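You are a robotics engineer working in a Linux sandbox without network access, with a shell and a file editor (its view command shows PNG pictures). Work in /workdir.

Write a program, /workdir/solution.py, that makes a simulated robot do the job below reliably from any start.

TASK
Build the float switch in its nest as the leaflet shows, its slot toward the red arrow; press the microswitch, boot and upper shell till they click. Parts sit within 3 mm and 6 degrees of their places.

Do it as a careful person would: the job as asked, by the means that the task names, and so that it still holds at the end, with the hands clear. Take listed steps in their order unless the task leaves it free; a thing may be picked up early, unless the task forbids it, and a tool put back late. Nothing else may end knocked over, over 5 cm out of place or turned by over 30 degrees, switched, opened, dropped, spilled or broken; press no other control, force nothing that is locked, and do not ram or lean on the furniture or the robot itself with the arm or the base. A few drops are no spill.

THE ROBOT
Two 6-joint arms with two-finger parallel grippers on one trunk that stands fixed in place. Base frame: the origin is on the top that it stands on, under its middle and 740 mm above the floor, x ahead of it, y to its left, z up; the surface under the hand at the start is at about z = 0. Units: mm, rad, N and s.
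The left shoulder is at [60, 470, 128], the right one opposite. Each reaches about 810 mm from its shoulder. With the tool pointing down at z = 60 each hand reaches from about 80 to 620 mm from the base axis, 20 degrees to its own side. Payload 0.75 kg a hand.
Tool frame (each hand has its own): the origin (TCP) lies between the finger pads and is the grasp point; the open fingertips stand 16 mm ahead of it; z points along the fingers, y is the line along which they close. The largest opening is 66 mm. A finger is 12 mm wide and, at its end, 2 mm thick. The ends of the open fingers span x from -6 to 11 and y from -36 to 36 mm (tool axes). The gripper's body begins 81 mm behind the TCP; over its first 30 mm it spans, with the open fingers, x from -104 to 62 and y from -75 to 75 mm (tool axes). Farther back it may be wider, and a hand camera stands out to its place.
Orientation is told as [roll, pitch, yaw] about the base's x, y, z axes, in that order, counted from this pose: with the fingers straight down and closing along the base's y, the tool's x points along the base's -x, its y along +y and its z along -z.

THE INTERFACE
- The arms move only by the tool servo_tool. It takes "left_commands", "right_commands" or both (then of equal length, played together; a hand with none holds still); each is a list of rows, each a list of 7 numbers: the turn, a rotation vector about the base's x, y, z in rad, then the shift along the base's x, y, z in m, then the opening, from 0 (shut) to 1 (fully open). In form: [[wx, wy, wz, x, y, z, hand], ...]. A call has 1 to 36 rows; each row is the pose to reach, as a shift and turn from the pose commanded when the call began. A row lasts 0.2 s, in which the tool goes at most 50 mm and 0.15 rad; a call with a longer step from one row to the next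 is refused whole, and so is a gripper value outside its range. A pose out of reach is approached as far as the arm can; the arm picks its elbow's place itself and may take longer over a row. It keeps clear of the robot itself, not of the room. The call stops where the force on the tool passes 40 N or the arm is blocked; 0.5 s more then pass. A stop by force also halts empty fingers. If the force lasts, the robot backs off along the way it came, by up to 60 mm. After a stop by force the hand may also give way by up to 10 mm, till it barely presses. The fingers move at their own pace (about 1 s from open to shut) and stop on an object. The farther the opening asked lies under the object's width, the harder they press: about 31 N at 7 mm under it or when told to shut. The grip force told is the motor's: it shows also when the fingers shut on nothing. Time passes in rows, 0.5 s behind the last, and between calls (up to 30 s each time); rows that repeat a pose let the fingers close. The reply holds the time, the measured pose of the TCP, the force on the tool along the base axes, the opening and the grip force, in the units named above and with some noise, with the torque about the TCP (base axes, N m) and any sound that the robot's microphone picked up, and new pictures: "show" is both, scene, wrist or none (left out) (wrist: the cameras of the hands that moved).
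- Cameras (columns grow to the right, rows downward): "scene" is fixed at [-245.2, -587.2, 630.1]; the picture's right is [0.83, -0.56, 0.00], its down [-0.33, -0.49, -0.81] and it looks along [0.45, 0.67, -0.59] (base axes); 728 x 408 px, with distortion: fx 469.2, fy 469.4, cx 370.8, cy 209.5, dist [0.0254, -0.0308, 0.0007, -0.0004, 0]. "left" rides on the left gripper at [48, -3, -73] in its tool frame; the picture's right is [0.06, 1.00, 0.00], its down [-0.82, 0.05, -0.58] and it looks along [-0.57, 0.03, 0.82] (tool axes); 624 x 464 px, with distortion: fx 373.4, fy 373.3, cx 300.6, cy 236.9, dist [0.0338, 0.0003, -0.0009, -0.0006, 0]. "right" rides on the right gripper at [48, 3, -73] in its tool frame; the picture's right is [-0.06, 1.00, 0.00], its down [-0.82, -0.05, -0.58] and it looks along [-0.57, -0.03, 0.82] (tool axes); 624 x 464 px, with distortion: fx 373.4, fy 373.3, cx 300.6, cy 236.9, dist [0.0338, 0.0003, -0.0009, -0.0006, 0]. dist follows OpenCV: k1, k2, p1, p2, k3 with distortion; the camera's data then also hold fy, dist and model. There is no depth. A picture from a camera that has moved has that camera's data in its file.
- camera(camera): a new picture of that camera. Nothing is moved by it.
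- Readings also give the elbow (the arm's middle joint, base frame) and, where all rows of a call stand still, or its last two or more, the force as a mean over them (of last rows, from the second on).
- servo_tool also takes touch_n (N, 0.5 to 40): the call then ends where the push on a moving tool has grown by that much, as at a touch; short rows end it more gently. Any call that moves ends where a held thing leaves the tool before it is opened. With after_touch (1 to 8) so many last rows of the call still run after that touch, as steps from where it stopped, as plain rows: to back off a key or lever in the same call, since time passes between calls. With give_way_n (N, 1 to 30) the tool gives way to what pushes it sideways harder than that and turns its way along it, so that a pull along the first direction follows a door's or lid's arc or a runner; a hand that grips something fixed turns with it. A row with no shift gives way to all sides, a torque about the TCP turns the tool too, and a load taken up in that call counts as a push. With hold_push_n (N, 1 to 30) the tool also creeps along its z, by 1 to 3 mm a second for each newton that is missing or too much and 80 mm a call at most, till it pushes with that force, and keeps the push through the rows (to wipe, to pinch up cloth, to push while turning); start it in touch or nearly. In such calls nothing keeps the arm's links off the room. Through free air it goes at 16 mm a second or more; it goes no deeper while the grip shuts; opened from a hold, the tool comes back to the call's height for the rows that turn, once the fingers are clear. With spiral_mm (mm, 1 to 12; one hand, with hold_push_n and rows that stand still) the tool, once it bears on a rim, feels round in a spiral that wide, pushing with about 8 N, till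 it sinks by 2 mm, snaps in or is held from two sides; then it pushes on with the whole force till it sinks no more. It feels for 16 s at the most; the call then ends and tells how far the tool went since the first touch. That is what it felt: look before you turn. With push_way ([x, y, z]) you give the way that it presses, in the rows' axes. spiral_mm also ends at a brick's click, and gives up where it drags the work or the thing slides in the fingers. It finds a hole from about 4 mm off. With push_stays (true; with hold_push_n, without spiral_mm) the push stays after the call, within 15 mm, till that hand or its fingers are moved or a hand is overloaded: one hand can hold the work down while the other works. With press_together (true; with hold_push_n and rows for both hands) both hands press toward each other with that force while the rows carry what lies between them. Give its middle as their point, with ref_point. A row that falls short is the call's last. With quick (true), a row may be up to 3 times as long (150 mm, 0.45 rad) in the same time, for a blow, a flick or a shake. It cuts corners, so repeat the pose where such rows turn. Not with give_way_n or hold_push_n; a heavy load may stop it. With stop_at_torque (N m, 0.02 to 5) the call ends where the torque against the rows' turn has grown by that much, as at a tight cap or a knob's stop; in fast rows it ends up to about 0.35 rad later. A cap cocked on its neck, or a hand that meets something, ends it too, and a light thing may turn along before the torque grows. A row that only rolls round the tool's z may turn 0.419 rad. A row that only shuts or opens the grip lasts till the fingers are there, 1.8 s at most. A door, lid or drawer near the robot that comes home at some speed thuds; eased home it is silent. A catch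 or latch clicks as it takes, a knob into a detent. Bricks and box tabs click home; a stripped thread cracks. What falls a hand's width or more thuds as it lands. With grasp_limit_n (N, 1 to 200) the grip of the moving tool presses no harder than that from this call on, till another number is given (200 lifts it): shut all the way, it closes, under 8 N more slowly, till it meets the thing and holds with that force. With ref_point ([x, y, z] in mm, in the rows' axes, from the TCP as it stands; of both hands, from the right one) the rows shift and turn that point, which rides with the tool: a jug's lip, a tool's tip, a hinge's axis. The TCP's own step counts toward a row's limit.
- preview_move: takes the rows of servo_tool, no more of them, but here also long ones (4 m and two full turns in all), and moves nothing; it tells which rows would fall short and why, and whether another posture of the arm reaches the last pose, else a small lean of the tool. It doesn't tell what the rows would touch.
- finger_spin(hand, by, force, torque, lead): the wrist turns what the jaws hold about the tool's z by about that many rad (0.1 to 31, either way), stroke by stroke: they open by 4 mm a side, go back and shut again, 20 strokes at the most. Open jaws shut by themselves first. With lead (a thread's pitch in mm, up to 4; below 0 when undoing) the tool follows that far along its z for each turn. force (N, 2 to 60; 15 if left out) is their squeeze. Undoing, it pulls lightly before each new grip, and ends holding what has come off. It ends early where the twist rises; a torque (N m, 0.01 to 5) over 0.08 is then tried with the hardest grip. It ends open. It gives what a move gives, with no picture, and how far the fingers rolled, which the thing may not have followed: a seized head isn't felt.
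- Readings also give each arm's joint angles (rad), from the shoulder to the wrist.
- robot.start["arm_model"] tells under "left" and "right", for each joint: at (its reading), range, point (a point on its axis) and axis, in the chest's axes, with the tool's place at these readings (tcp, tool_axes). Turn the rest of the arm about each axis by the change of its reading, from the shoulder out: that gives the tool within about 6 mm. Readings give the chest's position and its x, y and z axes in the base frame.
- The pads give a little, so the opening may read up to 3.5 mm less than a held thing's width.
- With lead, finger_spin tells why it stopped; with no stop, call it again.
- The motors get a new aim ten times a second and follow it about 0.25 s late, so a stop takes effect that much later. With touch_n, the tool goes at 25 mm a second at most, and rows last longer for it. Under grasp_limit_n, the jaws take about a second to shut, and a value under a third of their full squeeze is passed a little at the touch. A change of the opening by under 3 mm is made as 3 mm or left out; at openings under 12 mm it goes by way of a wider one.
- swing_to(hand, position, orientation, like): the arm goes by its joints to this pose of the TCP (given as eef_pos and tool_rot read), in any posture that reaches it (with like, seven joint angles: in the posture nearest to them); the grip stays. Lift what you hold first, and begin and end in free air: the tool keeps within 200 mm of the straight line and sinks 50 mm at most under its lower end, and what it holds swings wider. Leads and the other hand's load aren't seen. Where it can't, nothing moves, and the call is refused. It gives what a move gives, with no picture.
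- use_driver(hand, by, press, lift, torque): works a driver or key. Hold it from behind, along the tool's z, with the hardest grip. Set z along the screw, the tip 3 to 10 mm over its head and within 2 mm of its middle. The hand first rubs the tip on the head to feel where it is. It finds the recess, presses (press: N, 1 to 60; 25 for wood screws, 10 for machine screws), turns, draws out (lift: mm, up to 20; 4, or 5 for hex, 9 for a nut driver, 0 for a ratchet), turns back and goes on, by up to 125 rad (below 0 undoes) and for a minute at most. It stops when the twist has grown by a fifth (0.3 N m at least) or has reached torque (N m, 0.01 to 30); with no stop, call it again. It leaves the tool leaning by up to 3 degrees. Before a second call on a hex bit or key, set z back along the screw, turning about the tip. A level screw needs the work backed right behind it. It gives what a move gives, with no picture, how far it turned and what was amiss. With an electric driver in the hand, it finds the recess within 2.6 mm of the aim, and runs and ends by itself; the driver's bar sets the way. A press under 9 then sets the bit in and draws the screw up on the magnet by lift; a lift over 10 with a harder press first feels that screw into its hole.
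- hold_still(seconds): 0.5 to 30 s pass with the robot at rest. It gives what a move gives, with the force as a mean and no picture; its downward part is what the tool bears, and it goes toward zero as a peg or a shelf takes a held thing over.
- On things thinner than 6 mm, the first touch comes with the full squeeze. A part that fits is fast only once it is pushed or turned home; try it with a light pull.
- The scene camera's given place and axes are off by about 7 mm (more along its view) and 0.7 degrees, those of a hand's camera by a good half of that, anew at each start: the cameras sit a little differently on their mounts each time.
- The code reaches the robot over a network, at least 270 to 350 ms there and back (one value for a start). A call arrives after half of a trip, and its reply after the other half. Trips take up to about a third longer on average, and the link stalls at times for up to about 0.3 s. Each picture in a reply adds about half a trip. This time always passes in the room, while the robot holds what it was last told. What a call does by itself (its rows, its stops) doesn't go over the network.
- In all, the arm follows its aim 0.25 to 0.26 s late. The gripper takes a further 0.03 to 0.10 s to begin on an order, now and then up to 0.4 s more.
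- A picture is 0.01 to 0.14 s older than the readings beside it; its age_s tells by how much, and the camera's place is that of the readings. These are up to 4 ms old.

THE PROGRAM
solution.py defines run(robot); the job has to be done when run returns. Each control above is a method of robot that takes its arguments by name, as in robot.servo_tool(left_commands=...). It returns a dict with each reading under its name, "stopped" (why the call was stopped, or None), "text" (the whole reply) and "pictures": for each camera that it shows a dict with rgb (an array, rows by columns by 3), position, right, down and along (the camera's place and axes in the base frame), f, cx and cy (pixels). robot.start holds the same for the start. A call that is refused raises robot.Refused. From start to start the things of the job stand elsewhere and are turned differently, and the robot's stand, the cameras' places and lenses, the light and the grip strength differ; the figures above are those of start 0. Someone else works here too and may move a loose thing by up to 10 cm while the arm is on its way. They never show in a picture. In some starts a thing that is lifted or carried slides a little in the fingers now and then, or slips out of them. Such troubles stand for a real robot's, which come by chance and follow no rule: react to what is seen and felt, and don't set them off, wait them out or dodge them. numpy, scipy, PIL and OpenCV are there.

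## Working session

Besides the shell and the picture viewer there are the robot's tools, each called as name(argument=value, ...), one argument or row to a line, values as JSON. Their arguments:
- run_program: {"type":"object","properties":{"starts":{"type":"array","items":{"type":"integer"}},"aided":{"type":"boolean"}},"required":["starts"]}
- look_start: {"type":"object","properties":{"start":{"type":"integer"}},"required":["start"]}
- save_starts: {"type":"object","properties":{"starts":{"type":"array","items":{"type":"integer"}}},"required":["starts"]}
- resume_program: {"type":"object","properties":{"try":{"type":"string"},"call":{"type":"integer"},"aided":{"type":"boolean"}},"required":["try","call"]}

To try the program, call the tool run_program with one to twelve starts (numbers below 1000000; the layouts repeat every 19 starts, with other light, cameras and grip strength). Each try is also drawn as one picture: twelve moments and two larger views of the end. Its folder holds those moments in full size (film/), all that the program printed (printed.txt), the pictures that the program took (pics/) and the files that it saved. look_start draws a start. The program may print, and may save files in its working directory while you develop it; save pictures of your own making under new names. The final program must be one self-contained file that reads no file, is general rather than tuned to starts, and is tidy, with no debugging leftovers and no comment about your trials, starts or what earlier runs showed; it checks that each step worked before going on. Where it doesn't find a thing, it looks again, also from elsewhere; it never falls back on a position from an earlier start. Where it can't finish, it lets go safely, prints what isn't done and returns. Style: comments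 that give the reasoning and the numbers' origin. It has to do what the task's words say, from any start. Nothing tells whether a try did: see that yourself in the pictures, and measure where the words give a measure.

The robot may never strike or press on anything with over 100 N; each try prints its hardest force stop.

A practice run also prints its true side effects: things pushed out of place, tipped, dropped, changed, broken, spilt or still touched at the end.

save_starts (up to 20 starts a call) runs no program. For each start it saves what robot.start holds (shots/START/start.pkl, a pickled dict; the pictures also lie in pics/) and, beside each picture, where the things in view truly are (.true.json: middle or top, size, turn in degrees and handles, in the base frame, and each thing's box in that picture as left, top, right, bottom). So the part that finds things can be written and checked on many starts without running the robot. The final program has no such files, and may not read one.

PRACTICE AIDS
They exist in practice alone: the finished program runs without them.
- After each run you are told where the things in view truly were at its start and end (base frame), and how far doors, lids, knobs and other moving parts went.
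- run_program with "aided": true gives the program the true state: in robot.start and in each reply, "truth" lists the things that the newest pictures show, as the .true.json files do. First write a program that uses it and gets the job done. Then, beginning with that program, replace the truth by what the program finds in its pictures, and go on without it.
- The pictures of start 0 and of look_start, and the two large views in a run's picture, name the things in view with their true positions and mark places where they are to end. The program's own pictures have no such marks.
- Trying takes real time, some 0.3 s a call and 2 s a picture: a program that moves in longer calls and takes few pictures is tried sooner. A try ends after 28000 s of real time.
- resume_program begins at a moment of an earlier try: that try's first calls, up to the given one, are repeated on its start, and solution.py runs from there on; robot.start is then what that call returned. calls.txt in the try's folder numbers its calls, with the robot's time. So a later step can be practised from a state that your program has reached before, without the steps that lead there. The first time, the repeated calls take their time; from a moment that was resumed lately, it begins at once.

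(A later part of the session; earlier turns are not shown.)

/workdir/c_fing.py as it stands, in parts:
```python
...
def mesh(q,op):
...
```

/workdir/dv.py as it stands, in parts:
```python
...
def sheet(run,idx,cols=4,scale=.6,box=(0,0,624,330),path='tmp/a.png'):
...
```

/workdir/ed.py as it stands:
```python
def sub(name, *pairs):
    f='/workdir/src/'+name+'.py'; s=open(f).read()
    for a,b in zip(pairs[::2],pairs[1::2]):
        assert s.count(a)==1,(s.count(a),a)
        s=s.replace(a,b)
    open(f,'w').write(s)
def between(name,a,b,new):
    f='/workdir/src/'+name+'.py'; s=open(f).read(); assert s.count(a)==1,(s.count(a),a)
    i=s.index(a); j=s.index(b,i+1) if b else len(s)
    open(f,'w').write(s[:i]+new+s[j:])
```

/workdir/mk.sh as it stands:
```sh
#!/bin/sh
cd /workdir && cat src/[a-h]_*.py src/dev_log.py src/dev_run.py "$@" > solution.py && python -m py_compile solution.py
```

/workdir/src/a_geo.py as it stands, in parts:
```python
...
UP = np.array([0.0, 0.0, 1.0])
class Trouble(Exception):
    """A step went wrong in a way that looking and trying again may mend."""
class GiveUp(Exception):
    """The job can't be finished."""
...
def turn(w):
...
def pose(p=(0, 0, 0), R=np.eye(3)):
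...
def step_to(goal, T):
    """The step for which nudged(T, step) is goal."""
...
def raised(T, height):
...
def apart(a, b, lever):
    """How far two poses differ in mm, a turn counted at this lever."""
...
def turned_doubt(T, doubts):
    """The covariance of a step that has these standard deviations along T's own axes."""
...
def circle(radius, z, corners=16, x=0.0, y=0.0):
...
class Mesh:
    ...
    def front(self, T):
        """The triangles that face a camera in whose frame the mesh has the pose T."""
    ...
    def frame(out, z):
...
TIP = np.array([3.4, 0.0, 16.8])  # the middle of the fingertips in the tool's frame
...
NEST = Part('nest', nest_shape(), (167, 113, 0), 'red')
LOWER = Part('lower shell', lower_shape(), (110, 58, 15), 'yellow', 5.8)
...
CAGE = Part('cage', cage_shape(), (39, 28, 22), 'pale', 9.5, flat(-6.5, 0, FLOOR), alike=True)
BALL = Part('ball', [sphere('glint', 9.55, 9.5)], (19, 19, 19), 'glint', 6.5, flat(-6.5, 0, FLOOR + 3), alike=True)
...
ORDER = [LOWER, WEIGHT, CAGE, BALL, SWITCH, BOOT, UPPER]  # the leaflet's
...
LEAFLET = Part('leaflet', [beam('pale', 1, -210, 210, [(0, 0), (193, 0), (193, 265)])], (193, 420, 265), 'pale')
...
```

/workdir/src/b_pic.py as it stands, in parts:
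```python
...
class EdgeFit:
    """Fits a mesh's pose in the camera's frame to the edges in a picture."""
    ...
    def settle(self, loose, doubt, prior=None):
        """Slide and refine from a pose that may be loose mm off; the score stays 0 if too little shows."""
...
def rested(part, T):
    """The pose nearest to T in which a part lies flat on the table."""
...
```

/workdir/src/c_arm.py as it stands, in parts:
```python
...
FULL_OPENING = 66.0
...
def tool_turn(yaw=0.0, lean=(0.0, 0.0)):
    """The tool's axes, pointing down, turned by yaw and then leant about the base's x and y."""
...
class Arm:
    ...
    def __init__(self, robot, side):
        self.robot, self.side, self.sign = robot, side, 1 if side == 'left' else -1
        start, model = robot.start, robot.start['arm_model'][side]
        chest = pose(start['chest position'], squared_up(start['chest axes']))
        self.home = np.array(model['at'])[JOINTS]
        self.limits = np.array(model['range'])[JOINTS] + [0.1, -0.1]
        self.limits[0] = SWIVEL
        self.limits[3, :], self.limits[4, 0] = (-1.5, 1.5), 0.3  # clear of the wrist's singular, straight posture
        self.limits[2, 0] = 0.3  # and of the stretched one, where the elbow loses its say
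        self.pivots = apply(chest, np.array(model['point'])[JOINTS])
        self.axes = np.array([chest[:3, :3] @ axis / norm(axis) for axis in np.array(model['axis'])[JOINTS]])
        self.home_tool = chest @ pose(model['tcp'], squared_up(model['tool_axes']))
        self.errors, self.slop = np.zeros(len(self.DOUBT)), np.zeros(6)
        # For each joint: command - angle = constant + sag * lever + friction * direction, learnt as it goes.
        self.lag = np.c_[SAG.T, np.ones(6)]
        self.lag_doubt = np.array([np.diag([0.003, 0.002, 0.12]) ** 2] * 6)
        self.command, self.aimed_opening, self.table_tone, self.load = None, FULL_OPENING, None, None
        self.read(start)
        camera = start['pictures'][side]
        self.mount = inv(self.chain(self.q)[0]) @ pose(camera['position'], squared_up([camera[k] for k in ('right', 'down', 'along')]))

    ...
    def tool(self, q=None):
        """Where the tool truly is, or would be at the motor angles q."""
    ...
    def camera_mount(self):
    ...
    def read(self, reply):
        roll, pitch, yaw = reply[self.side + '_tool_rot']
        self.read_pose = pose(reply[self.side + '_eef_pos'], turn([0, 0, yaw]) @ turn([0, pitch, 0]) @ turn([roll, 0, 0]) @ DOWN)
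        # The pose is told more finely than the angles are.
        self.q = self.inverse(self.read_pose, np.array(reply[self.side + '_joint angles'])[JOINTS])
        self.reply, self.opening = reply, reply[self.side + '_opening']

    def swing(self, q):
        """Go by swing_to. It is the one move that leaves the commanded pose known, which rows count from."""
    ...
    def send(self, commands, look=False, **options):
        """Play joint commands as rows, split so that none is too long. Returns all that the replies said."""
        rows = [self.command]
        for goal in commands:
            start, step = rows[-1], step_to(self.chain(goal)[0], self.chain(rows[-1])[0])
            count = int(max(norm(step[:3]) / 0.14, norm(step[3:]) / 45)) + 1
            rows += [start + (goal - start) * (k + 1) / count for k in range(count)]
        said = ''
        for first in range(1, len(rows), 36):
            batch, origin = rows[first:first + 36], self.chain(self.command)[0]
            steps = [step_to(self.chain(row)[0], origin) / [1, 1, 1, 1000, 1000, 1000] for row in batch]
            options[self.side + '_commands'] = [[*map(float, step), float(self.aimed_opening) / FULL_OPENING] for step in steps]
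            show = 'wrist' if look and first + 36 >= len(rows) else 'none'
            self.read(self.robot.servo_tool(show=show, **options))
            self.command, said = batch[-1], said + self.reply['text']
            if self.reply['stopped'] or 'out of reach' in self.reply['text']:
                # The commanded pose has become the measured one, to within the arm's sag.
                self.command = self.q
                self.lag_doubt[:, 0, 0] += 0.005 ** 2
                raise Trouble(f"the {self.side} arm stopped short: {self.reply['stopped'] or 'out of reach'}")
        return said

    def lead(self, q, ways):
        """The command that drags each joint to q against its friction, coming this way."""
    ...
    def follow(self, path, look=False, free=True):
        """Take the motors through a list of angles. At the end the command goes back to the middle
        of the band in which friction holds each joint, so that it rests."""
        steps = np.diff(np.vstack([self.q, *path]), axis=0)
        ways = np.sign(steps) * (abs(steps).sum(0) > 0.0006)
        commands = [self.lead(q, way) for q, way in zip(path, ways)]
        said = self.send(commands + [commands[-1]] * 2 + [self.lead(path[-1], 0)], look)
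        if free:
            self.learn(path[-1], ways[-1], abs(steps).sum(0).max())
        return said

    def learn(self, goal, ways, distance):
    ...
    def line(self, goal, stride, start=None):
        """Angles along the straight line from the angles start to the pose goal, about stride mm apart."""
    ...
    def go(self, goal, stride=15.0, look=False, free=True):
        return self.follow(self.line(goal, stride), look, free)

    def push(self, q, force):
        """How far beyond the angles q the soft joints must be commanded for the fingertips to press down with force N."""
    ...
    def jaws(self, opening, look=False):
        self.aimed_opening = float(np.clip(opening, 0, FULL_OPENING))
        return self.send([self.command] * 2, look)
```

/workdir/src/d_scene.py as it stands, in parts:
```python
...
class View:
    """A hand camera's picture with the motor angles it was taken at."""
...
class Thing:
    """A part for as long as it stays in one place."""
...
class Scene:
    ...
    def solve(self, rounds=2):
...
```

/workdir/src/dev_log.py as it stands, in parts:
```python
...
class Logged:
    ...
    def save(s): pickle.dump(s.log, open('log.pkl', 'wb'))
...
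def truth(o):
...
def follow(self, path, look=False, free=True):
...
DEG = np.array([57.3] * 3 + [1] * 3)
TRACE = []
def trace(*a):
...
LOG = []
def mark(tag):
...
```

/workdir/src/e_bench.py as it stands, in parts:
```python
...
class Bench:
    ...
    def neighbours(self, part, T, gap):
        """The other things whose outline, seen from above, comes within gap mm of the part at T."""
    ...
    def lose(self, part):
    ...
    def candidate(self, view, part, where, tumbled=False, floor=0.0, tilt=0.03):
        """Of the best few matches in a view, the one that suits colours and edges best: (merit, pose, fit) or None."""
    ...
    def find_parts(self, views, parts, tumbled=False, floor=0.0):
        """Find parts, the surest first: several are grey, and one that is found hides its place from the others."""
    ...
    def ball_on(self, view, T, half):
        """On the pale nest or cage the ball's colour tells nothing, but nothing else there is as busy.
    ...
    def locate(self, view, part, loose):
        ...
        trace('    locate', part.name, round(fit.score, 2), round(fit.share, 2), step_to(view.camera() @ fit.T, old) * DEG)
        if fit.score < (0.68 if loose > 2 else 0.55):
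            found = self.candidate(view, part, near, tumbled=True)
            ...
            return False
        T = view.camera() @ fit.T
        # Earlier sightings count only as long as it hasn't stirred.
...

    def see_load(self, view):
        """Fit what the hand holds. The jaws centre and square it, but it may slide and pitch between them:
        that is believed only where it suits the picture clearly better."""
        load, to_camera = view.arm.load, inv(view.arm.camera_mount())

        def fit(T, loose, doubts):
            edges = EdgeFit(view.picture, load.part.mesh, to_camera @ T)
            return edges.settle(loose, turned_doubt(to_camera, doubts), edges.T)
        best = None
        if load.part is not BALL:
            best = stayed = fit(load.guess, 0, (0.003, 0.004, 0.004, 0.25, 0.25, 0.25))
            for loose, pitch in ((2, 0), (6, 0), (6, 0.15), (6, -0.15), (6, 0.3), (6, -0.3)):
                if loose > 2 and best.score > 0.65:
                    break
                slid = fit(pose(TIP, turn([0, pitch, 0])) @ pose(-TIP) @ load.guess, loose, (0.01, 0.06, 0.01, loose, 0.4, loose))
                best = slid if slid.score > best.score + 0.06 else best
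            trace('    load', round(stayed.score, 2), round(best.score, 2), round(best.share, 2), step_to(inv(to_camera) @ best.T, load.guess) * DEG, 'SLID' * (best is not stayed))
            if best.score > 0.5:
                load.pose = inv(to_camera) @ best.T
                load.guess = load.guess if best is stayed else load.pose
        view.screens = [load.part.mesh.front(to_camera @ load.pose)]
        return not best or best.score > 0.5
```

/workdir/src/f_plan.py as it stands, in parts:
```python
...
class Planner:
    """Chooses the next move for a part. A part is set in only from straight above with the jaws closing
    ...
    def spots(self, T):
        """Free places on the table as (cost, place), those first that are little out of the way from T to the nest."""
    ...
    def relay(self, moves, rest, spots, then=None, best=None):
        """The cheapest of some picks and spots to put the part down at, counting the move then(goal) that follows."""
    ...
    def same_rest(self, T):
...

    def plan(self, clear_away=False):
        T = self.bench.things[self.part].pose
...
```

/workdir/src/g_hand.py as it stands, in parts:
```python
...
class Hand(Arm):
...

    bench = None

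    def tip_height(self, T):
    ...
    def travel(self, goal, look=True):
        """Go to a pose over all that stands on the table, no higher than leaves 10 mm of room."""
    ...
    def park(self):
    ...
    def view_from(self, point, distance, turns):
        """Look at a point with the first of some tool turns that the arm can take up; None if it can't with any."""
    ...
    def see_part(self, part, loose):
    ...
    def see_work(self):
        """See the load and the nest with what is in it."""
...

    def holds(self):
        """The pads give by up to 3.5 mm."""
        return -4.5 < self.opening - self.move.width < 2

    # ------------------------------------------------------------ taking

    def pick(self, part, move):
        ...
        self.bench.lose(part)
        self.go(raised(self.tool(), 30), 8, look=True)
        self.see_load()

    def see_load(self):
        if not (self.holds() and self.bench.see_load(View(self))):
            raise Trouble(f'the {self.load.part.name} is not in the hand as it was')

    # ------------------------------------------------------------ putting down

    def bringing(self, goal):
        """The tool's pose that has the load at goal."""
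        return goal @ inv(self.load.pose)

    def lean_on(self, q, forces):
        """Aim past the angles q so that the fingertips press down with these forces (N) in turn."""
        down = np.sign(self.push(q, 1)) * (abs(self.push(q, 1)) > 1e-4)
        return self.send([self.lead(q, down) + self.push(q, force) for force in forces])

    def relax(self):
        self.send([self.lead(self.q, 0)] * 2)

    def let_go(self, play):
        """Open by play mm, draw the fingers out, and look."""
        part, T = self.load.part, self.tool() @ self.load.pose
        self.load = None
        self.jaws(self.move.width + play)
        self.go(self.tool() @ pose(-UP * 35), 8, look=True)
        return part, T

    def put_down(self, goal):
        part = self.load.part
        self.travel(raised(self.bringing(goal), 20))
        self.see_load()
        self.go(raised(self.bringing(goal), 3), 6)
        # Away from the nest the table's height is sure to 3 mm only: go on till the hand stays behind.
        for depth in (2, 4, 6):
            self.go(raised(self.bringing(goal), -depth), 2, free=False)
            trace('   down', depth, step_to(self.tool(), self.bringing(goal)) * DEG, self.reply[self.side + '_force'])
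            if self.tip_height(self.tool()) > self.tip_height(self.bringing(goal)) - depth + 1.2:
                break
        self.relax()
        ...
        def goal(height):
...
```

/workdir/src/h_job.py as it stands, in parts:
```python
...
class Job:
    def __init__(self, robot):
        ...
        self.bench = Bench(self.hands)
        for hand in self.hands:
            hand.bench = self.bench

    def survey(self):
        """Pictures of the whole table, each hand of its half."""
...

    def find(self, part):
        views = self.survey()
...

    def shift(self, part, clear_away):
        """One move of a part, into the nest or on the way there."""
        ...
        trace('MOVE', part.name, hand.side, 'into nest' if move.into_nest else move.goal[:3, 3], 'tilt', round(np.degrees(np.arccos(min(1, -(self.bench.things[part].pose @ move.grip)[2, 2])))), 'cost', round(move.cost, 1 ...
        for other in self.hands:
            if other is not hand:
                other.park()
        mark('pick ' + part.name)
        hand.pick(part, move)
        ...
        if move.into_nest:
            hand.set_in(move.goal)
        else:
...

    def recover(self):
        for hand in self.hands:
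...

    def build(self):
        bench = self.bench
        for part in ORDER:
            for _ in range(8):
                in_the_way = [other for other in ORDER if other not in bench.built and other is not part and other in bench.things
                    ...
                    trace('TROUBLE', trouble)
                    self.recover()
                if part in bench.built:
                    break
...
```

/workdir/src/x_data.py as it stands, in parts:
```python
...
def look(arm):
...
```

```bash
cd /workdir && python - <<'E'
from ed import *
between('e_bench',"        if fit.score < (0.68 if loose > 2 else 0.55):","        T = view.camera() @ fit.T",'''        sure = self.SURE if loose > 2 else 0.55
        if fit.score < (0.7 if loose > 2 else sure):
            found = self.candidate(view, part, near, tumbled=True)
            trace('    instead', found and (round(found[0], 2), round(found[2].score, 2), step_to(found[1], old) * DEG))
            if found and found[0] > 0.25 and apart(found[2].T, fit.T, 20) < 3:
                sure = 0.45  # its colours, sought afresh, point to the same place
            elif found and found[0] > (0.2 if found[2].score > 0.7 else 0.36) and found[2].score > fit.score + 0.05:
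                fit = found[2]
        if fit.score < sure:
            return False
''')
between('e_bench',"    def see_load(self, view):",None,'''    def see_load(self, view):
        """Fit what the hand holds. The jaws centre and square it, but it may slide and pitch between them:
        that is believed only where it suits the picture clearly better."""
        load, camera, to_camera = view.arm.load, view.camera(), inv(view.arm.camera_mount())
        near = self.neighbours(load.part, camera @ to_camera @ load.pose, 20)
        screens = [other.mesh.front(inv(camera) @ self.things[other].pose) for other in near]

        def fit(T, loose, doubts):
            edges = EdgeFit(view.picture, load.part.mesh, to_camera @ T, screens)
            return edges.settle(loose, turned_doubt(to_camera, doubts), edges.T)
        best = None
        if load.part is not BALL:
            best = stayed = fit(load.guess, 0, (0.003, 0.004, 0.004, 0.25, 0.25, 0.25))
            for loose, pitch in ((2, 0), (6, 0), (6, 0.15), (6, -0.15), (6, 0.3), (6, -0.3)):
                if loose > 2 and best.score > 0.7:
                    break
                slid = fit(pose(TIP, turn([0, pitch, 0])) @ pose(-TIP) @ load.guess, loose, (0.01, 0.06, 0.01, loose, 0.4, loose))
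                best = slid if slid.score > max(best.score + 0.03, stayed.score + (0.15 if loose > 2 else 0.08)) else best
            trace('    load', round(stayed.score, 2), round(best.score, 2), round(best.share, 2), step_to(inv(to_camera) @ best.T, load.guess) * DEG, 'SLID' * (best is not stayed))
            if best.score > 0.5:
                load.pose = inv(to_camera) @ best.T
                load.guess = load.guess if best is stayed else load.pose
        view.screens = [load.part.mesh.front(to_camera @ load.pose)]
        return not best or best.score > 0.5
''')
sub('c_arm',"        self.command, self.aimed_opening, self.table_tone, self.load = None, FULL_OPENING, None, None\n",
"        self.command, self.aimed_opening, self.table_tone, self.load, self.heard = None, FULL_OPENING, None, None, ''\n",
"        self.reply, self.opening = reply, reply[self.side + '_opening']\n",
"        self.reply, self.opening = reply, reply[self.side + '_opening']\n        self.heard += str(reply.get('heard', ''))\n",
'''none is too long. Returns all that the replies said."""''','''none is too long."""''',
"        said = ''\n","",
"            self.command, said = batch[-1], said + self.reply['text']\n","            self.command = batch[-1]\n",
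"""'out of reach'}")
        return said
""","""'out of reach'}")
""",
"        said = self.send(commands + [commands[-1]] * 2","        self.send(commands + [commands[-1]] * 2",
"abs(steps).sum(0).max())\n        return said\n","abs(steps).sum(0).max())\n",
"        return self.follow(self.line(goal, stride), look, free)","        self.follow(self.line(goal, stride), look, free)",
"        return self.send([self.command] * 2, look)","        self.send([self.command] * 2, look)")
between('g_hand',"    def holds(self):","    # ------------------------------------------------------------ taking",'''    def holds(self):
        """The pads give by up to 3.5 mm, and jaws that have closed to their aim don't press."""
        return -4.5 < self.opening - self.move.width < 2 and self.reply[self.side + '_grip_force'] > 5

''')
between('g_hand',"        self.go(raised(self.tool(), 30), 8, look=True)",None,'''        self.go(raised(self.tool(), 30), 8, look=True)
        self.see_load()

    def see_load(self):
        if not self.holds():
            raise Trouble(f'the {self.load.part.name} has slipped out of the jaws')
        self.bench.see_load(View(self))

    # ------------------------------------------------------------ putting down

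    def bringing(self, goal):
        """The tool's pose that has the load at goal."""
        return goal @ inv(self.load.pose)

    def lean_on(self, q, forces):
        """Aim past the angles q so that the fingertips press down with these forces (N) in turn."""
        down = np.sign(self.push(q, 1)) * (abs(self.push(q, 1)) > 1e-4)
        self.send([self.lead(q, down) + self.push(q, force) for force in forces])

    def relax(self):
        self.send([self.lead(self.q, 0)] * 2)

    def let_go(self, play):
        """Open by play mm, draw the fingers out, and look."""
        self.bench.last_seen[self.load.part], self.load = self.tool() @ self.load.pose, None
        self.jaws(self.move.width + play)
        self.go(self.tool() @ pose(-UP * 35), 8, look=True)

    def put_down(self, goal):
        part = self.load.part
        self.travel(raised(self.bringing(goal), 20))
        self.see_load()
        self.go(raised(self.bringing(goal), 3), 6)
        # Away from the nest the table's height is sure to 3 mm only: go on till the hand stays behind.
        for depth in (2, 4, 6):
            self.go(raised(self.bringing(goal), -depth), 2, free=False)
            trace('   down', depth, step_to(self.tool(), self.bringing(goal)) * DEG, self.reply[self.side + '_force'])
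            if self.tip_height(self.tool()) > self.tip_height(self.bringing(goal)) - depth + 1.2:
                break
        self.relax()
        self.let_go(10)
        T = self.bench.last_seen[part]
        self.bench.things[part] = Thing(part, rested(part, T) if part is not BALL else pose(goal[:3, 3]))
        if not self.see_part(part, 4):
            self.bench.lose(part)

    # ------------------------------------------------------------ building

    def home_of(self, part):
        return self.bench.things[NEST if part is LOWER else LOWER].pose @ (np.eye(4) if part is LOWER else self.move.goal)

    def over_home(self, height):
        """The tool's pose that has the load so high over its place."""
        return raised(self.bringing(self.home_of(self.load.part)), height)

    def miss(self):
        return step_to(self.tool(), self.over_home(0))

    def line_up(self, heights):
        """Come down over the place in steps, and at each correct by what is seen till it is within a tolerance."""
        for height, tolerance in heights:
            for _ in range(4):
                self.go(self.over_home(height), 5, look=True)
                self.see_work()
                trace('   hover', height, self.miss() * DEG)
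                if norm(self.miss()[3:5]) + self.load.part.reach * abs(self.miss()[2]) < tolerance:
                    break

    def press_home(self):
        """Lower the load into its place and press; tells whether it is home."""
        clicks, self.heard = self.load.part.clicks, ''
        self.go(self.over_home(0), 2, free=False)
        trace('   down', self.miss() * DEG, self.reply[self.side + '_force'], self.heard)
        for radius in (1.2, 2.2):
            if self.miss()[5] > 3:
                # It has caught on an edge: circle under light pressure till it slips in.
                level = self.over_home(self.miss()[5] - 2.5)
                ring = [self.solve(pose(at) @ level, self.q + self.errors[:6], -0.1) for at in circle(radius, 0, 8)]
                self.follow(ring + ring[:2], free=False)
                trace('   circled', self.miss() * DEG, self.reply[self.side + '_force'], self.heard)
                self.go(self.over_home(0), 2, free=False)
                trace('   down', self.miss() * DEG, self.reply[self.side + '_force'], self.heard)
        q = self.solve(self.over_home(0), self.q + self.errors[:6], -0.1)
        for force in (4, 10, 16, 22, 28) if clicks else (4,):
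            self.lean_on(q, (force - 3, force, force))
            trace('   press', force, self.miss() * DEG, self.reply[self.side + '_force'], self.heard)
            if 'snap' in self.heard or norm(self.reply[self.side + '_force']) > 33:
                break
        home = 'snap' in self.heard if clicks else self.miss()[5] < 2.5
        self.relax()
        trace('   relaxed', self.miss() * DEG, self.reply[self.side + '_force'], self.heard)
        return home

    def set_in(self):
        part, things = self.load.part, self.bench.things
        self.travel(self.over_home(40))
        self.see_work()
        if part is BALL:
            # The cage leaves no room for the fingers beside the ball: they stop 1 mm over its sides, and the ball drops in.
            self.line_up([(26, 1.5), (16.7 + 1 - 3 - BALL.grip, 0.9)])
        else:
            # At 26 mm it clears the parts beside it, at 13 the lower shell's lip and at 8 the ribs and the nest's frame.
            self.line_up([(26, 1.5), (13, 0.9), (8, 0.6)])
            if not self.press_home():
                self.line_up([(13, 0.9), (8, 0.6)])
                if not self.press_home():
                    raise Trouble(f'the {part.name} does not go home')
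        self.let_go(7)
        things[part] = Thing(part, self.home_of(part))
        if part is not LOWER:
            # It has half a millimetre of play in the nest.
            things[LOWER] = Thing(LOWER, things[LOWER].pose, (0.002, 0.002, 0.1, 5, 5, 0.3))
        view = self.see_work()
        if part is not BALL:
            fit = self.bench.fit(view, part, things[part].pose, 2)
            trace('   seat', round(fit.score, 2), round(fit.share, 2), step_to(view.camera() @ fit.T, things[part].pose) * DEG)
        else:
            trace('   seat', self.bench.ball_on(view, things[part].pose, (7, 3))[0])
        self.bench.built.append(part)

    def recover(self):
        """After trouble: get clear of the table, and put down what the jaws still hold."""
        if self.load and not self.holds():
            self.bench.last_seen[self.load.part], self.load = self.tool() @ self.load.pose, None
        if self.load:
            self.go(raised(self.tool(), max(55 - self.tip_height(self.tool()), 1)), 8)
            move = Planner(self.bench, [self], self.load.part).way_out(self.move, self.tool() @ self.load.pose)
            if not move:
                raise GiveUp(f'there is no place to put the {self.load.part.name} down')
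            self.put_down(move.goal)
        elif self.tip_height(self.tool()) < 50:
            self.jaws(max(self.opening, self.move.width + 7))
            self.go(self.tool() @ pose(-UP * 40), 8)
''')
sub('g_hand',"    bench = None\n","    bench = move = None\n")
sub('f_plan',"    def plan(self, clear_away=False):",'''    def way_out(self, move, T):
        """Where to put down a part that is in the hand at T, lying as it is most nearly held."""
        return self.relay([move], self.same_rest(T), self.spots(T))

    def plan(self, clear_away=False):''')
between('h_job',"    def find(self, part):","    def shift(",'''    def look_down(self, point, distance):
        """A view of a point from above, by the hand on its side or else by the other."""
        for hand in sorted(self.hands, key=lambda hand: -hand.sign * point[1]):
            self.make_way(hand)
            view = hand.view_from(point, distance, [tool_turn(0, np.radians([-hand.sign * roll, pitch]))
                                                    for roll in (0, 15, 30) for pitch in (0, 15, 30, -15)])
            if view:
                return [view]
        return []

    def find(self, part):
        """Look for a part: round where it was last, then over the whole table."""
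        bench = self.bench
        if part in bench.last_seen:
            bench.find_parts(self.look_down(bench.last_seen[part][:3, 3] * [1, 1, 0], 260), [part], tumbled=True)
        if part not in bench.things:
            bench.find_parts(self.survey(), [part], tumbled=True)
        if part not in bench.things:
            raise Trouble(f'the {part.name} is not to be seen')

    def make_way(self, hand):
        for other in self.hands:
            if other is not hand:
                other.park()

''')
sub('h_job','''        for other in self.hands:
            if other is not hand:
                other.park()
        mark('pick ''','''        self.make_way(hand)
        mark('pick ''',"hand.set_in(move.goal)","hand.set_in()",
"        for hand in self.hands:\n            for y, pitches","        for hand in self.hands:\n            self.make_way(hand)\n            for y, pitches")
between('h_job',"    def recover(self):","    def build(self):","")
sub('h_job',"                    self.recover()\n","                    for hand in self.hands:\n                        hand.recover()\n",
"        for part in ORDER:\n            for _ in range(8):","        for part in [part for part in ORDER if part not in bench.built]:\n            for _ in range(8):")
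E
cat > src/dev_run.py <<'E'
import io, os, glob
class Saver(pickle.Pickler):
    def persistent_id(s, o):
        if isinstance(o, type) and o.__module__ == __name__: return ('class', o.__name__)
        if isinstance(o, Part): return ('part', o.name)
        if isinstance(o, Logged): return ('robot', 0)
        if isinstance(o, Picture) or isinstance(o, dict) and 'pictures' in o: return ('none', 0)
class Loader(pickle.Unpickler):
    def persistent_load(s, k):
        return globals()[k[1]] if k[0] == 'class' else next(p for p in ORDER + [NEST, LEAFLET] if p.name == k[1]) if k[0] == 'part' else LOG[0] if k[0] == 'robot' and LOG else None
_shift = Job.shift
def shift(self, *a, **k):
    if LOG: Saver(open('state_%d_%.1f.pkl' % (len(LOG[0].log) - 1, LOG[0].last['clock']), 'wb')).dump(self)
    return _shift(self, *a, **k)
Job.shift = shift
_calibrate = Job.calibrate
def calibrate(self):
    robot = LOG[0]; robot.last = start = robot.start
    if start['clock'] < 1: return _calibrate(self)
    for f in sorted(glob.glob('/workdir/runs/*/state_*.pkl'))[::-1]:
        if abs(float(f.split('_')[-1][:-4]) - start['clock']) < 30:
            job = Loader(open(f, 'rb')).load()
            if all(norm(h.read_pose[:3, 3] - start[h.side + '_eef_pos']) < 6 and abs(h.home - g.home).max() < 9 and abs(h.pivots - g.pivots).max() < 30 for h, g in zip(job.hands, self.hands)):
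                trace('RESUMED', f); self.__dict__.update(job.__dict__)
                for h in self.hands: h.read(start)
                return
    raise GiveUp('no saved state')
Job.calibrate = calibrate
_run = run
def run(robot):
    robot = Logged(robot); LOG.append(robot); t0 = time.process_time()
    try: _run(robot)
    except Exception: traceback.print_exc(limit=-3); trace(traceback.format_exc())
    trace('END cpu', round(time.process_time() - t0), 'clock', robot.last['clock'], 'pics', sum(len(e['o']['pictures']) for e in robot.log if e['o']))
    robot.save(); open('trace.txt', 'w').write('\n'.join(TRACE) + '\n'); print(TRACE[-1])
E
./mk.sh && python t7.py 2 3 2>&1 | tail -20
```

```text
2 [292.  12.] 1s lowe: l0/8/2.1 | weig: l0/14/0.0 | cage: r0/14/1.5 | ball: l0/14/0.0 | micr: r40/14/10.4>(210,-150|50) r0/14/0.0 | boot: r0/14/1.6 | uppe: r21/8/12.1>(150,-120|21) r0/8/3.3
3 [296.  78.] 3s lowe: l0/8/0.0 | weig: l0/14/0.0 | cage: r0/14/8.3>(300,-60|0) l0/14/3.5 | ball: l0/14/0.0 | micr: r40/14/13.9>(270,-90|50) r0/14/3.7 | boot: l0/14/1.9 | uppe: r21/8/12.9>(180,-90|21) r0/8/6.8
```

```bash
cd /workdir && python - <<'E'
from ed import *
sub('g_hand',".pose @ (np.eye(4) if part is LOWER else self.move.goal)",".pose @ self.move.goal")
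E
./mk.sh
```

```text
(no output)
```

run_program(
  starts=[0,2,5,9],
  aided=true,
)

```text
start 0: the program ran to its end; ended at 619 s after 202 calls; force stops 0; side effects: none; picture: runs/011_start0/film.png
truly, at the start (base frame, mm): lower float shell middle [295.0, 298.0, 8.0], turned 148.0 degrees; ballast weight middle [144.0, 75.0, 12.0], turned -133.0 degrees; ball cage middle [314.0, 195.0, 11.0], turned 143.0 degrees; steel ball middle [375.0, 87.0, 10.0], turned 2.0 degrees; microswitch middle [116.0, -96.0, 6.0], turned -163.0 degrees; cable boot middle [152.0, -3.0, 11.0], turned -58.0 degrees; upper float shell middle [128.0, -251.0, 16.0], turned -153.0 degrees; float switch leaflet middle [545.0, 31.0, 133.0], turned -92.0 degrees
truly, at the end (base frame, mm): lower float shell middle [240.0, 19.0, 16.0], turned -90.0 degrees; ballast weight middle [239.0, 58.0, 24.0], turned 90.0 degrees; ball cage middle [240.0, 26.0, 23.0], turned 90.0 degrees; steel ball middle [239.0, 25.0, 25.0], turned 92.0 degrees; cable boot middle [240.0, -31.0, 23.0], turned -90.0 degrees; upper float shell middle [240.0, 19.0, 33.0], turned -90.0 degrees
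The float switch is built.
 202 END cpu 78 clock 618.7 pics 122

start 2: the program ran to its end; ended at 608 s after 190 calls; force stops 0; side effects: none; picture: runs/011_start2/film.png
truly, at the start (base frame, mm): lower float shell middle [163.0, 131.0, 8.0], turned 163.0 degrees; ballast weight middle [331.0, 133.0, 12.0], turned 69.0 degrees; ball cage middle [384.0, -2.0, 11.0], turned 170.0 degrees; steel ball middle [387.0, 108.0, 10.0], turned 152.0 degrees; microswitch middle [203.0, -174.0, 6.0], turned -58.0 degrees; cable boot middle [334.0, -78.0, 11.0], turned 28.0 degrees; upper float shell middle [151.0, -15.0, 16.0], turned 141.0 degrees; float switch leaflet middle [597.0, 36.0, 133.0], turned -97.0 degrees
truly, at the end (base frame, mm): lower float shell middle [291.0, 20.0, 16.0], turned -90.0 degrees; ballast weight middle [290.0, 59.0, 24.0], turned -91.0 degrees; ball cage middle [290.0, 27.0, 23.0], turned 90.0 degrees; steel ball middle [290.0, 22.0, 25.0], turned 34.0 degrees; cable boot middle [290.0, -30.0, 23.0], turned -90.0 degrees; upper float shell middle [291.0, 20.0, 33.0], turned -90.0 degrees
Trying again: the weight is not to be seen where it was.
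The float switch is built.
 190 END cpu 103 clock 607.5 pics 123

start 5: the program ran to its end; ended at 610 s after 179 calls; force stops 0; side effects: none; picture: runs/011_start5/film.png
truly, at the start (base frame, mm): lower float shell middle [295.0, 279.0, 8.0], turned -170.0 degrees; ballast weight middle [374.0, 136.0, 12.0], turned -28.0 degrees; ball cage middle [214.0, 91.0, 11.0], turned -31.0 degrees; steel ball middle [386.0, 7.0, 10.0], turned -131.0 degrees; microswitch middle [338.0, -135.0, 6.0], turned 36.0 degrees; cable boot middle [159.0, -56.0, 11.0], turned -161.0 degrees; upper float shell middle [310.0, -263.0, 16.0], turned -174.0 degrees; float switch leaflet middle [588.0, -107.0, 133.0], turned -78.0 degrees
truly, at the end (base frame, mm): lower float shell middle [251.0, 76.0, 16.0], turned -18.0 degrees; ballast weight middle [374.0, 136.0, 12.0], turned -28.0 degrees; ball cage middle [175.0, 49.0, 11.0], turned -47.0 degrees; steel ball middle [386.0, 7.0, 10.0], turned -131.0 degrees; microswitch middle [338.0, -135.0, 6.0], turned 36.0 degrees; cable boot middle [159.0, -56.0, 11.0], turned -161.0 degrees; upper float shell middle [310.0, -263.0, 16.0], turned -174.0 degrees
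Trying again: the lower shell is not in the hand as it was.
Trying again: the left arm stopped short: stopped in row 8 (left hand): the held thing left the tool; the commanded pose is now the measured one.
Trying again: the lower shell is not to be seen.
Trying again: the lower shell is not to be seen.
Trying again: the lower shell is not to be seen.
Trying again: the lower shell is not to be seen.
Trying again: the lower shell is not to be seen.
Trying again: the lower shell is not to be seen.
Not done: the lower shell would not go in.
 179 END cpu 100 clock 609.8 pics 151

start 9: the program ran to its end; ended at 614 s after 206 calls; force stops 0; side effects: none; picture: runs/011_start9/film.png
truly, at the start (base frame, mm): lower float shell middle [145.0, 45.0, 8.0], turned -118.0 degrees; ballast weight middle [376.0, 31.0, 12.0], turned -86.0 degrees; ball cage middle [214.0, 262.0, 11.0], turned 88.0 degrees; steel ball middle [300.0, 192.0, 10.0], turned -111.0 degrees; microswitch middle [346.0, 191.0, 6.0], turned 77.0 degrees; cable boot middle [99.0, -68.0, 11.0], turned 42.0 degrees; upper float shell middle [184.0, -235.0, 16.0], turned 151.0 degrees; float switch leaflet middle [587.0, -62.0, 133.0], turned -96.0 degrees
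truly, at the end (base frame, mm): lower float shell middle [290.0, 20.0, 16.0], turned -90.0 degrees; ball cage middle [291.0, 26.0, 23.0], turned 90.0 degrees; steel ball middle [291.0, 25.0, 25.0], turned 159.0 degrees; microswitch middle [290.0, -3.0, 22.0], turned -90.0 degrees; upper float shell middle [290.0, 20.0, 33.0], turned -90.0 degrees
The float switch is built.
 206 END cpu 97 clock 613.6 pics 135
```

View /workdir/runs/011_start0/film.png

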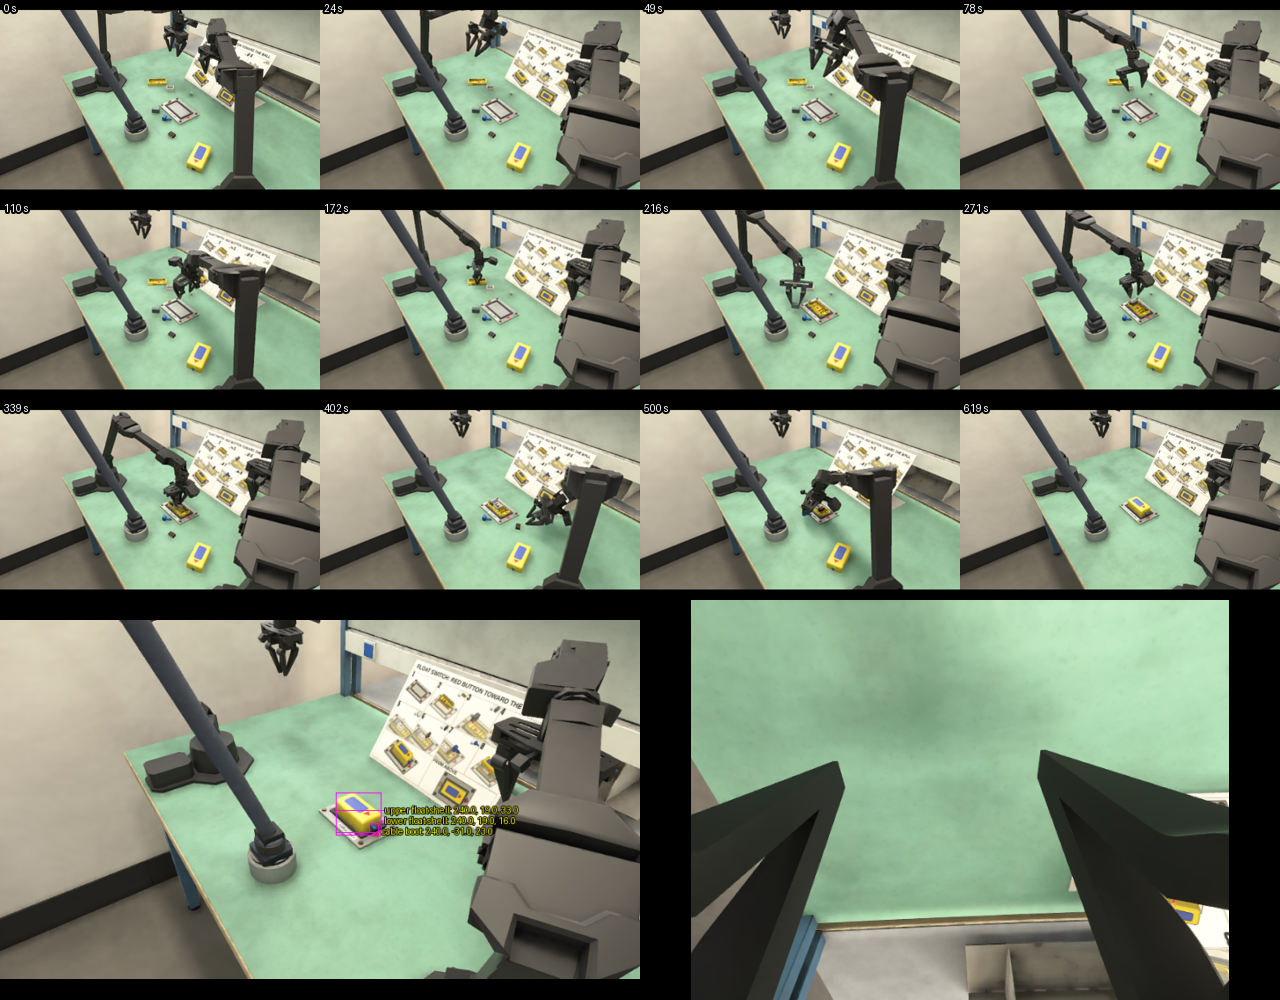

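```bash
cd /workdir; for s in 0 2 9; do echo == $s; grep "press\|circled\|  down \[\|into nest\|seat\|SLID\|TROUBLE\|relaxed" runs/011_start$s/trace.txt | cut -c1-130 | tail -28; done; echo; sed -n '/MOVE/,$p' runs/011_start5/trace.txt | cut -c1-140 | head -50
```

```text
== 0
  80 MOVE cage left into nest tilt 0 cost 0.0 at [313.1 195.2   0.1]
  91    down [-0.  -0.   0.2  0.   0.3 -0.2] [-1.2  4.6 -2.5] 
  92    press 4 [ 0.1 -0.   0.2  0.   0.5 -0.2] [-1.6  5.   9. ] 
  93    relaxed [ 0.1 -0.   0.2  0.   0.5 -0.2] [-1.1  2.  -2.5] 
  95    seat 0.83 0.88 [-0.3  0.1  0.3  0.   0.6  0.4]
  95 MOVE ball left into nest tilt 0 cost 0.0 at [375.   86.9   0. ]
 106    seat 0.05445629495620019
 133 MOVE microswitch right into nest tilt 0 cost 0.0 at [ 241.1 -119.8   -0. ]
 145    down [ 0.2 -0.1  0.1 -0.4 -0.7  1.3] [ -4.2 -11.1  -2.6] 
 146    press 4 [-0.1 -0.   0.2 -0.6 -1.   0.8] [-3.8 -7.   8.8] 
 147    press 10 [-0.1 -0.   0.2 -0.3 -0.4 -0.4] [-3.3 -8.2 14.9] snap
 148    relaxed [-0.1 -0.   0.2 -0.2 -0.5 -0.1] [-2.6 -5.6 -3.9] snap
 150    seat 0.74 0.92 [ 0.3  0.8  0.4 -0.6 -0.1 -0.2]
 163 MOVE boot right into nest tilt 0 cost 0.0 at [ 240.  -149.3   -0. ]
 177    down [ 0.2 -0.  -0.1 -0.   0.4  1.7] [0.2 1.8 1. ] 
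 178    press 4 [ 0.2 -0.  -0.1 -0.1  0.4  1.3] [ 1.9  6.8 13.9] 
 179    press 10 [ 0.2 -0.1 -0.1 -0.1  0.3  1.3] [ 2.7  6.1 19.9] 
 180    press 16 [ 0.1 -0.1 -0.1 -0.1  0.1  0.2] [ -4.1 -10.2  20.3] snap
 181    relaxed [ 0.1 -0.  -0.1  0.1 -0.   0.4] [1.9 5.5 1.2] snap
 183    seat 0.73 0.89 [ 0.5 -0.4 -0.2  0.1 -0.1  1.2]
 183 MOVE upper shell right into nest tilt 0 cost 0.6 at [ 129.4 -251.9    0. ]
 194    down [ 0.2 -0.  -0.  -0.3 -0.3  1.6] [ 0.2 -0.7 -0.2] 
 195    press 4 [ 0.3 -0.   0.  -0.3  0.   1.3] [ 2.8  6.9 11.2] 
 196    press 10 [ 0.3 -0.   0.  -0.4 -0.1  1.1] [ 0.3  1.1 18.6] 
 197    press 16 [ 0.2 -0.   0.  -0.4  0.   0.7] [ -5.5 -11.7  19.8] 
 198    press 22 [ 0.2 -0.   0.  -0.3  0.2 -0.1] [-4.3 -8.7 26.7] snap
 199    relaxed [ 0.2  0.1 -0.   0.1  0.1  0.3] [ 2.5  5.6 -0.6] snap
 201    seat 0.96 0.85 [-0.   0.1  0.   0.  -0.1  0.3]
== 2
  77    relaxed [ 0.1 -0.  -0.3  1.1  0.5  0.4] [ 0.9 -1.7 -2.1] 
  79    seat 0.77 0.83 [-0.  -0.5  0.2  0.8  0.7  0.5]
  79 MOVE cage right into nest tilt 0 cost 1.9 at [389.6  -3.6   0.1]
  93    down [-0.1  0.  -0.  -0.3 -0.4  0. ] [ 7.8 16.8  4.1] 
  94    press 4 [ 0.3 -0.  -0.  -0.4 -0.4 -0.1] [-1.3 -2.  10.4] 
  95    relaxed [ 0.3  0.1 -0.  -0.3 -0.4 -0.2] [ 9.  18.6  4.6] 
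  97    seat 0.79 0.9 [-0.5  0.  -0.3 -0.2 -0.6  0.8]
  97 MOVE ball left into nest tilt 0 cost 0.0 at [392.2 105.4   0. ]
 109    seat 0.06555357026929087
 116     load 0.72 0.8 0.76 [ 0.  -0.4  0.2 -0.2  0.   1.2] SLID
 136 MOVE microswitch right into nest tilt 0 cost 0.0 at [ 210.8 -149.5   -0. ]
 148    down [ 0.   0.1 -0.1 -0.2  0.4  1.2] [0.3 0.  1.1] 
 149    press 4 [-0.1  0.1 -0.1  0.  -0.2 -0. ] [ -5.6 -11.2   7.6] snap
 150    relaxed [ 0.1  0.1 -0.1  0.6  1.3  3.4] [-0.3 -0.2  1.1] snap
 152    seat 0.66 1.0 [-0.2  0.7  0.2 -0.2 -0.9  0. ]
 152 MOVE boot right into nest tilt 0 cost 1.6 at [331.4 -84.3  -0.1]
 164    down [ 0.3 -0.1 -0.1  0.   0.9  1.4] [2.4 3.5 3.9] 
 165    press 4 [ 0.3 -0.  -0.1  0.1  0.9  1.4] [-1.2 -0.2 11. ] 
 166    press 10 [ 0.3 -0.1 -0.   0.2  1.1  1.1] [ 1.3  2.6 20.8] 
 167    press 16 [ 0.2 -0.1 -0.   0.2  1.   0.4] [ 0.5  1.3 24.9] snap
 168    relaxed [ 0.2 -0.  -0.1  0.2  0.9  0.6] [-2.7 -5.3 -3.3] snap
 170    seat 0.72 0.91 [ 0.8  0.6 -0.5 -0.   2.   2.4]
 170 MOVE upper shell right into nest tilt 0 cost 6.6 at [156.8 -16.9   0. ]
 184    down [ 0.2 -0.  -0.  -0.  -0.3  1.2] [ 7.6 15.6  4.6] 
 185    press 4 [ 0.1  0.  -0.  -0.  -0.1  1.1] [ -8.1 -17.8   7.3] 
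 186    press 10 [-0.1  0.  -0.   0.1  0.1 -0.2] [ -7.  -14.9  14.2] snap
 187    relaxed [ 0.2  0.1 -0.   0.3  0.5  0.9] [ -7.6 -15.8  -5.3] snap
 189    seat 0.95 0.6 [-0.4  0.6 -0.  -0.2  0.7  0.3]
== 9
 103    down [-0.  -0.   0.2  0.9 -0.6  0.5] [  5.2 -10.1   4.9] 
 104    press 4 [-0.  -0.   0.2  0.9 -0.6  0.6] [ 3.3 -4.5 12. ] 
 105    relaxed [ 0.1 -0.   0.   1.  -1.   1.5] [-1.2  4.3 -0.1] 
 107    seat 0.83 0.89 [-0.   0.2  0.2  0.8 -0.7  0.4]
 107 MOVE ball left into nest tilt 0 cost 0.0 at [305.1 189.8   0. ]
 120    seat 0.0643593138790699
 133 MOVE microswitch left into nest tilt 0 cost 0.0 at [330.9 178.9   0. ]
 144    down [-0.1  0.1  0.   0.2 -0.6  0.7] [-2.4  2.4 -1.3] 
 145    press 4 [-0.1  0.1  0.1  0.3 -0.4  0.6] [ 3.1 -7.9 13.1] 
 146    press 10 [-0.1  0.1  0.1 -0.1  0.  -0.7] [  5.4 -11.8  22. ] snap
 147    relaxed [-0.1  0.1  0.1 -0.1 -0.1 -0.6] [-0.5 -1.9 -1.2] snap
 149    seat 0.7 0.86 [-0.3  0.9 -0.2 -0.4 -0.1  0. ]
 162 MOVE boot right into nest tilt 0 cost 0.3 at [ 178.8 -120.2   -0. ]
 170     load 0.5 0.68 0.66 [-0.  -2.4  0.1  0.  -0.   2.1] SLID
 177    down [ 0.1 -0.1  0.2  0.4  0.3  1.4] [-0.6 -0.9  1.4] 
 178    press 4 [0.1 0.  0.2 0.5 0.4 1.2] [-1.  -1.8 11.3] 
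 179    press 10 [0.1 0.  0.2 0.5 0.4 0.9] [ 1.3  1.1 20.6] 
 180    press 16 [ 0.1  0.   0.2  0.2  0.4 -0.1] [-4.8 -9.7 23. ] snap
 181    relaxed [0.1 0.1 0.2 0.2 0.5 0.3] [-0.7 -2.4 -2.9] snap
 183    seat 0.73 0.88 [ 1.2 -0.1  0.2  0.   0.6  1.2]
 183 MOVE upper shell right into nest tilt 0 cost 0.0 at [ 187.6 -236.4   -0. ]
 198    down [ 0.2 -0.1 -0.  -0.3 -0.5  1.7] [-1.2 -1.3 -0.5] 
 199    press 4 [ 0.2 -0.1 -0.  -0.2 -0.5  1.5] [-4.5 -8.6  8.6] 
 200    press 10 [ 0.2 -0.1 -0.  -0.2 -0.6  1.3] [ 2.4  5.8 19.7] 
 201    press 16 [ 0.2 -0.1 -0.  -0.2 -0.7  1.2] [-3.3 -4.5 23.5] 
 202    press 22 [ 0.2 -0.1 -0.  -0.1 -0.4  0.1] [-2.6 -7.5 28.9] snap
 203    relaxed [ 0.2 -0.1 -0.  -0.1 -0.3  0.4] [ 7.  16.2  3. ] snap
 205    seat 0.98 0.82 [-0.1  0.2  0.  -0.2 -0.4  0.5]

  38 MOVE lower shell left into nest tilt 0 cost 0.0 at [293.9 280.   -0.1]
  40     locate lower shell 0.81 0.82 [-0.1  0.  -0.  -0.1  0.  -0.5]
  40    off [ -0.2   0.1   0.    0.6   1.8 -50.5]
  41     locate lower shell 0.78 0.83 [-0.   0.1 -0.1 -0.3  0.1 -0.4]
  41    off [  0.2   0.1   0.2  -0.2  -0.2 -22. ]
  42     locate lower shell 0.76 0.83 [-0.   0.1  0.   0.  -0.4 -0.3]
  42    off [ 0.2 -0.   0.1  0.7 -0.1 -7.7]
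  43    grip [ 0.1 -0.   0.1  0.7  0.3  0.4]
  44    closed 56.8 58.0 32.8
  45     load 0.73 0.73 0.8 [ 0.   0.1 -0.1  0.2  0.   0.3] 
  46 TROUBLE the lower shell is not in the hand as it was
  58 TROUBLE the left arm stopped short: stopped in row 8 (left hand): the held thing left the tool; the commanded pose is now the measured 
  79 TROUBLE the lower shell is not to be seen
  99 TROUBLE the lower shell is not to be seen
 119 TROUBLE the lower shell is not to be seen
 139 TROUBLE the lower shell is not to be seen
 159 TROUBLE the lower shell is not to be seen
 179 TROUBLE the lower shell is not to be seen
 179 END cpu 100 clock 609.8 pics 151
```

```bash
cd /workdir && sed -n 44,64p runs/011_start5/calls.txt | cut -c1-150; python - <<'E'
from dv import *
L=load('011_start5',False)
for e in L[43:64]:
    o=e['o']; t=truth(o)
    print(e['i'], e['name'], len(e['kw'].get('left_commands',[])), round(o['clock'],1), o['left_eef_pos'], o['left_opening'], o['left_grip_force'], o.get('heard'), {p.name:(a['middle'],a.get('turn')) for p,a in t.items() if p in (LOWER,CAGE)} if o['pictures'] else '')
print(L[45]['o']['truth'])
sheet('011_start5',[45,46,48,49,50,51,52,53,54,55,56,57,58,59,60,61,62],cols=4,scale=.5,box=(0,0,624,400))
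E
```

```text
44 179.7 s servo_tool
45 182.6 s servo_tool
46 189.0 s servo_tool
47 195.0 s servo_tool
48 199.9 s servo_tool
49 205.0 s servo_tool
50 207.7 s servo_tool
51 210.0 s servo_tool
52 212.2 s servo_tool
53 214.5 s servo_tool
54 217.9 s servo_tool
55 220.4 s servo_tool
56 222.8 s servo_tool
57 225.3 s servo_tool
58 228.6 s servo_tool
59 231.5 s servo_tool
60 236.4 s servo_tool
61 241.8 s servo_tool
62 244.5 s servo_tool
63 246.8 s servo_tool
64 249.0 s servo_tool
43 servo_tool 5 178.1 [290.6, 275.1, 22.1] 66.1 0.0 None 
44 servo_tool 2 179.7 [290.4, 275.6, 22.1] 56.8 32.8 None Traceback (most recent call last):
  File "<stdin>", line 5, in <module>
KeyError: 'middle'
```

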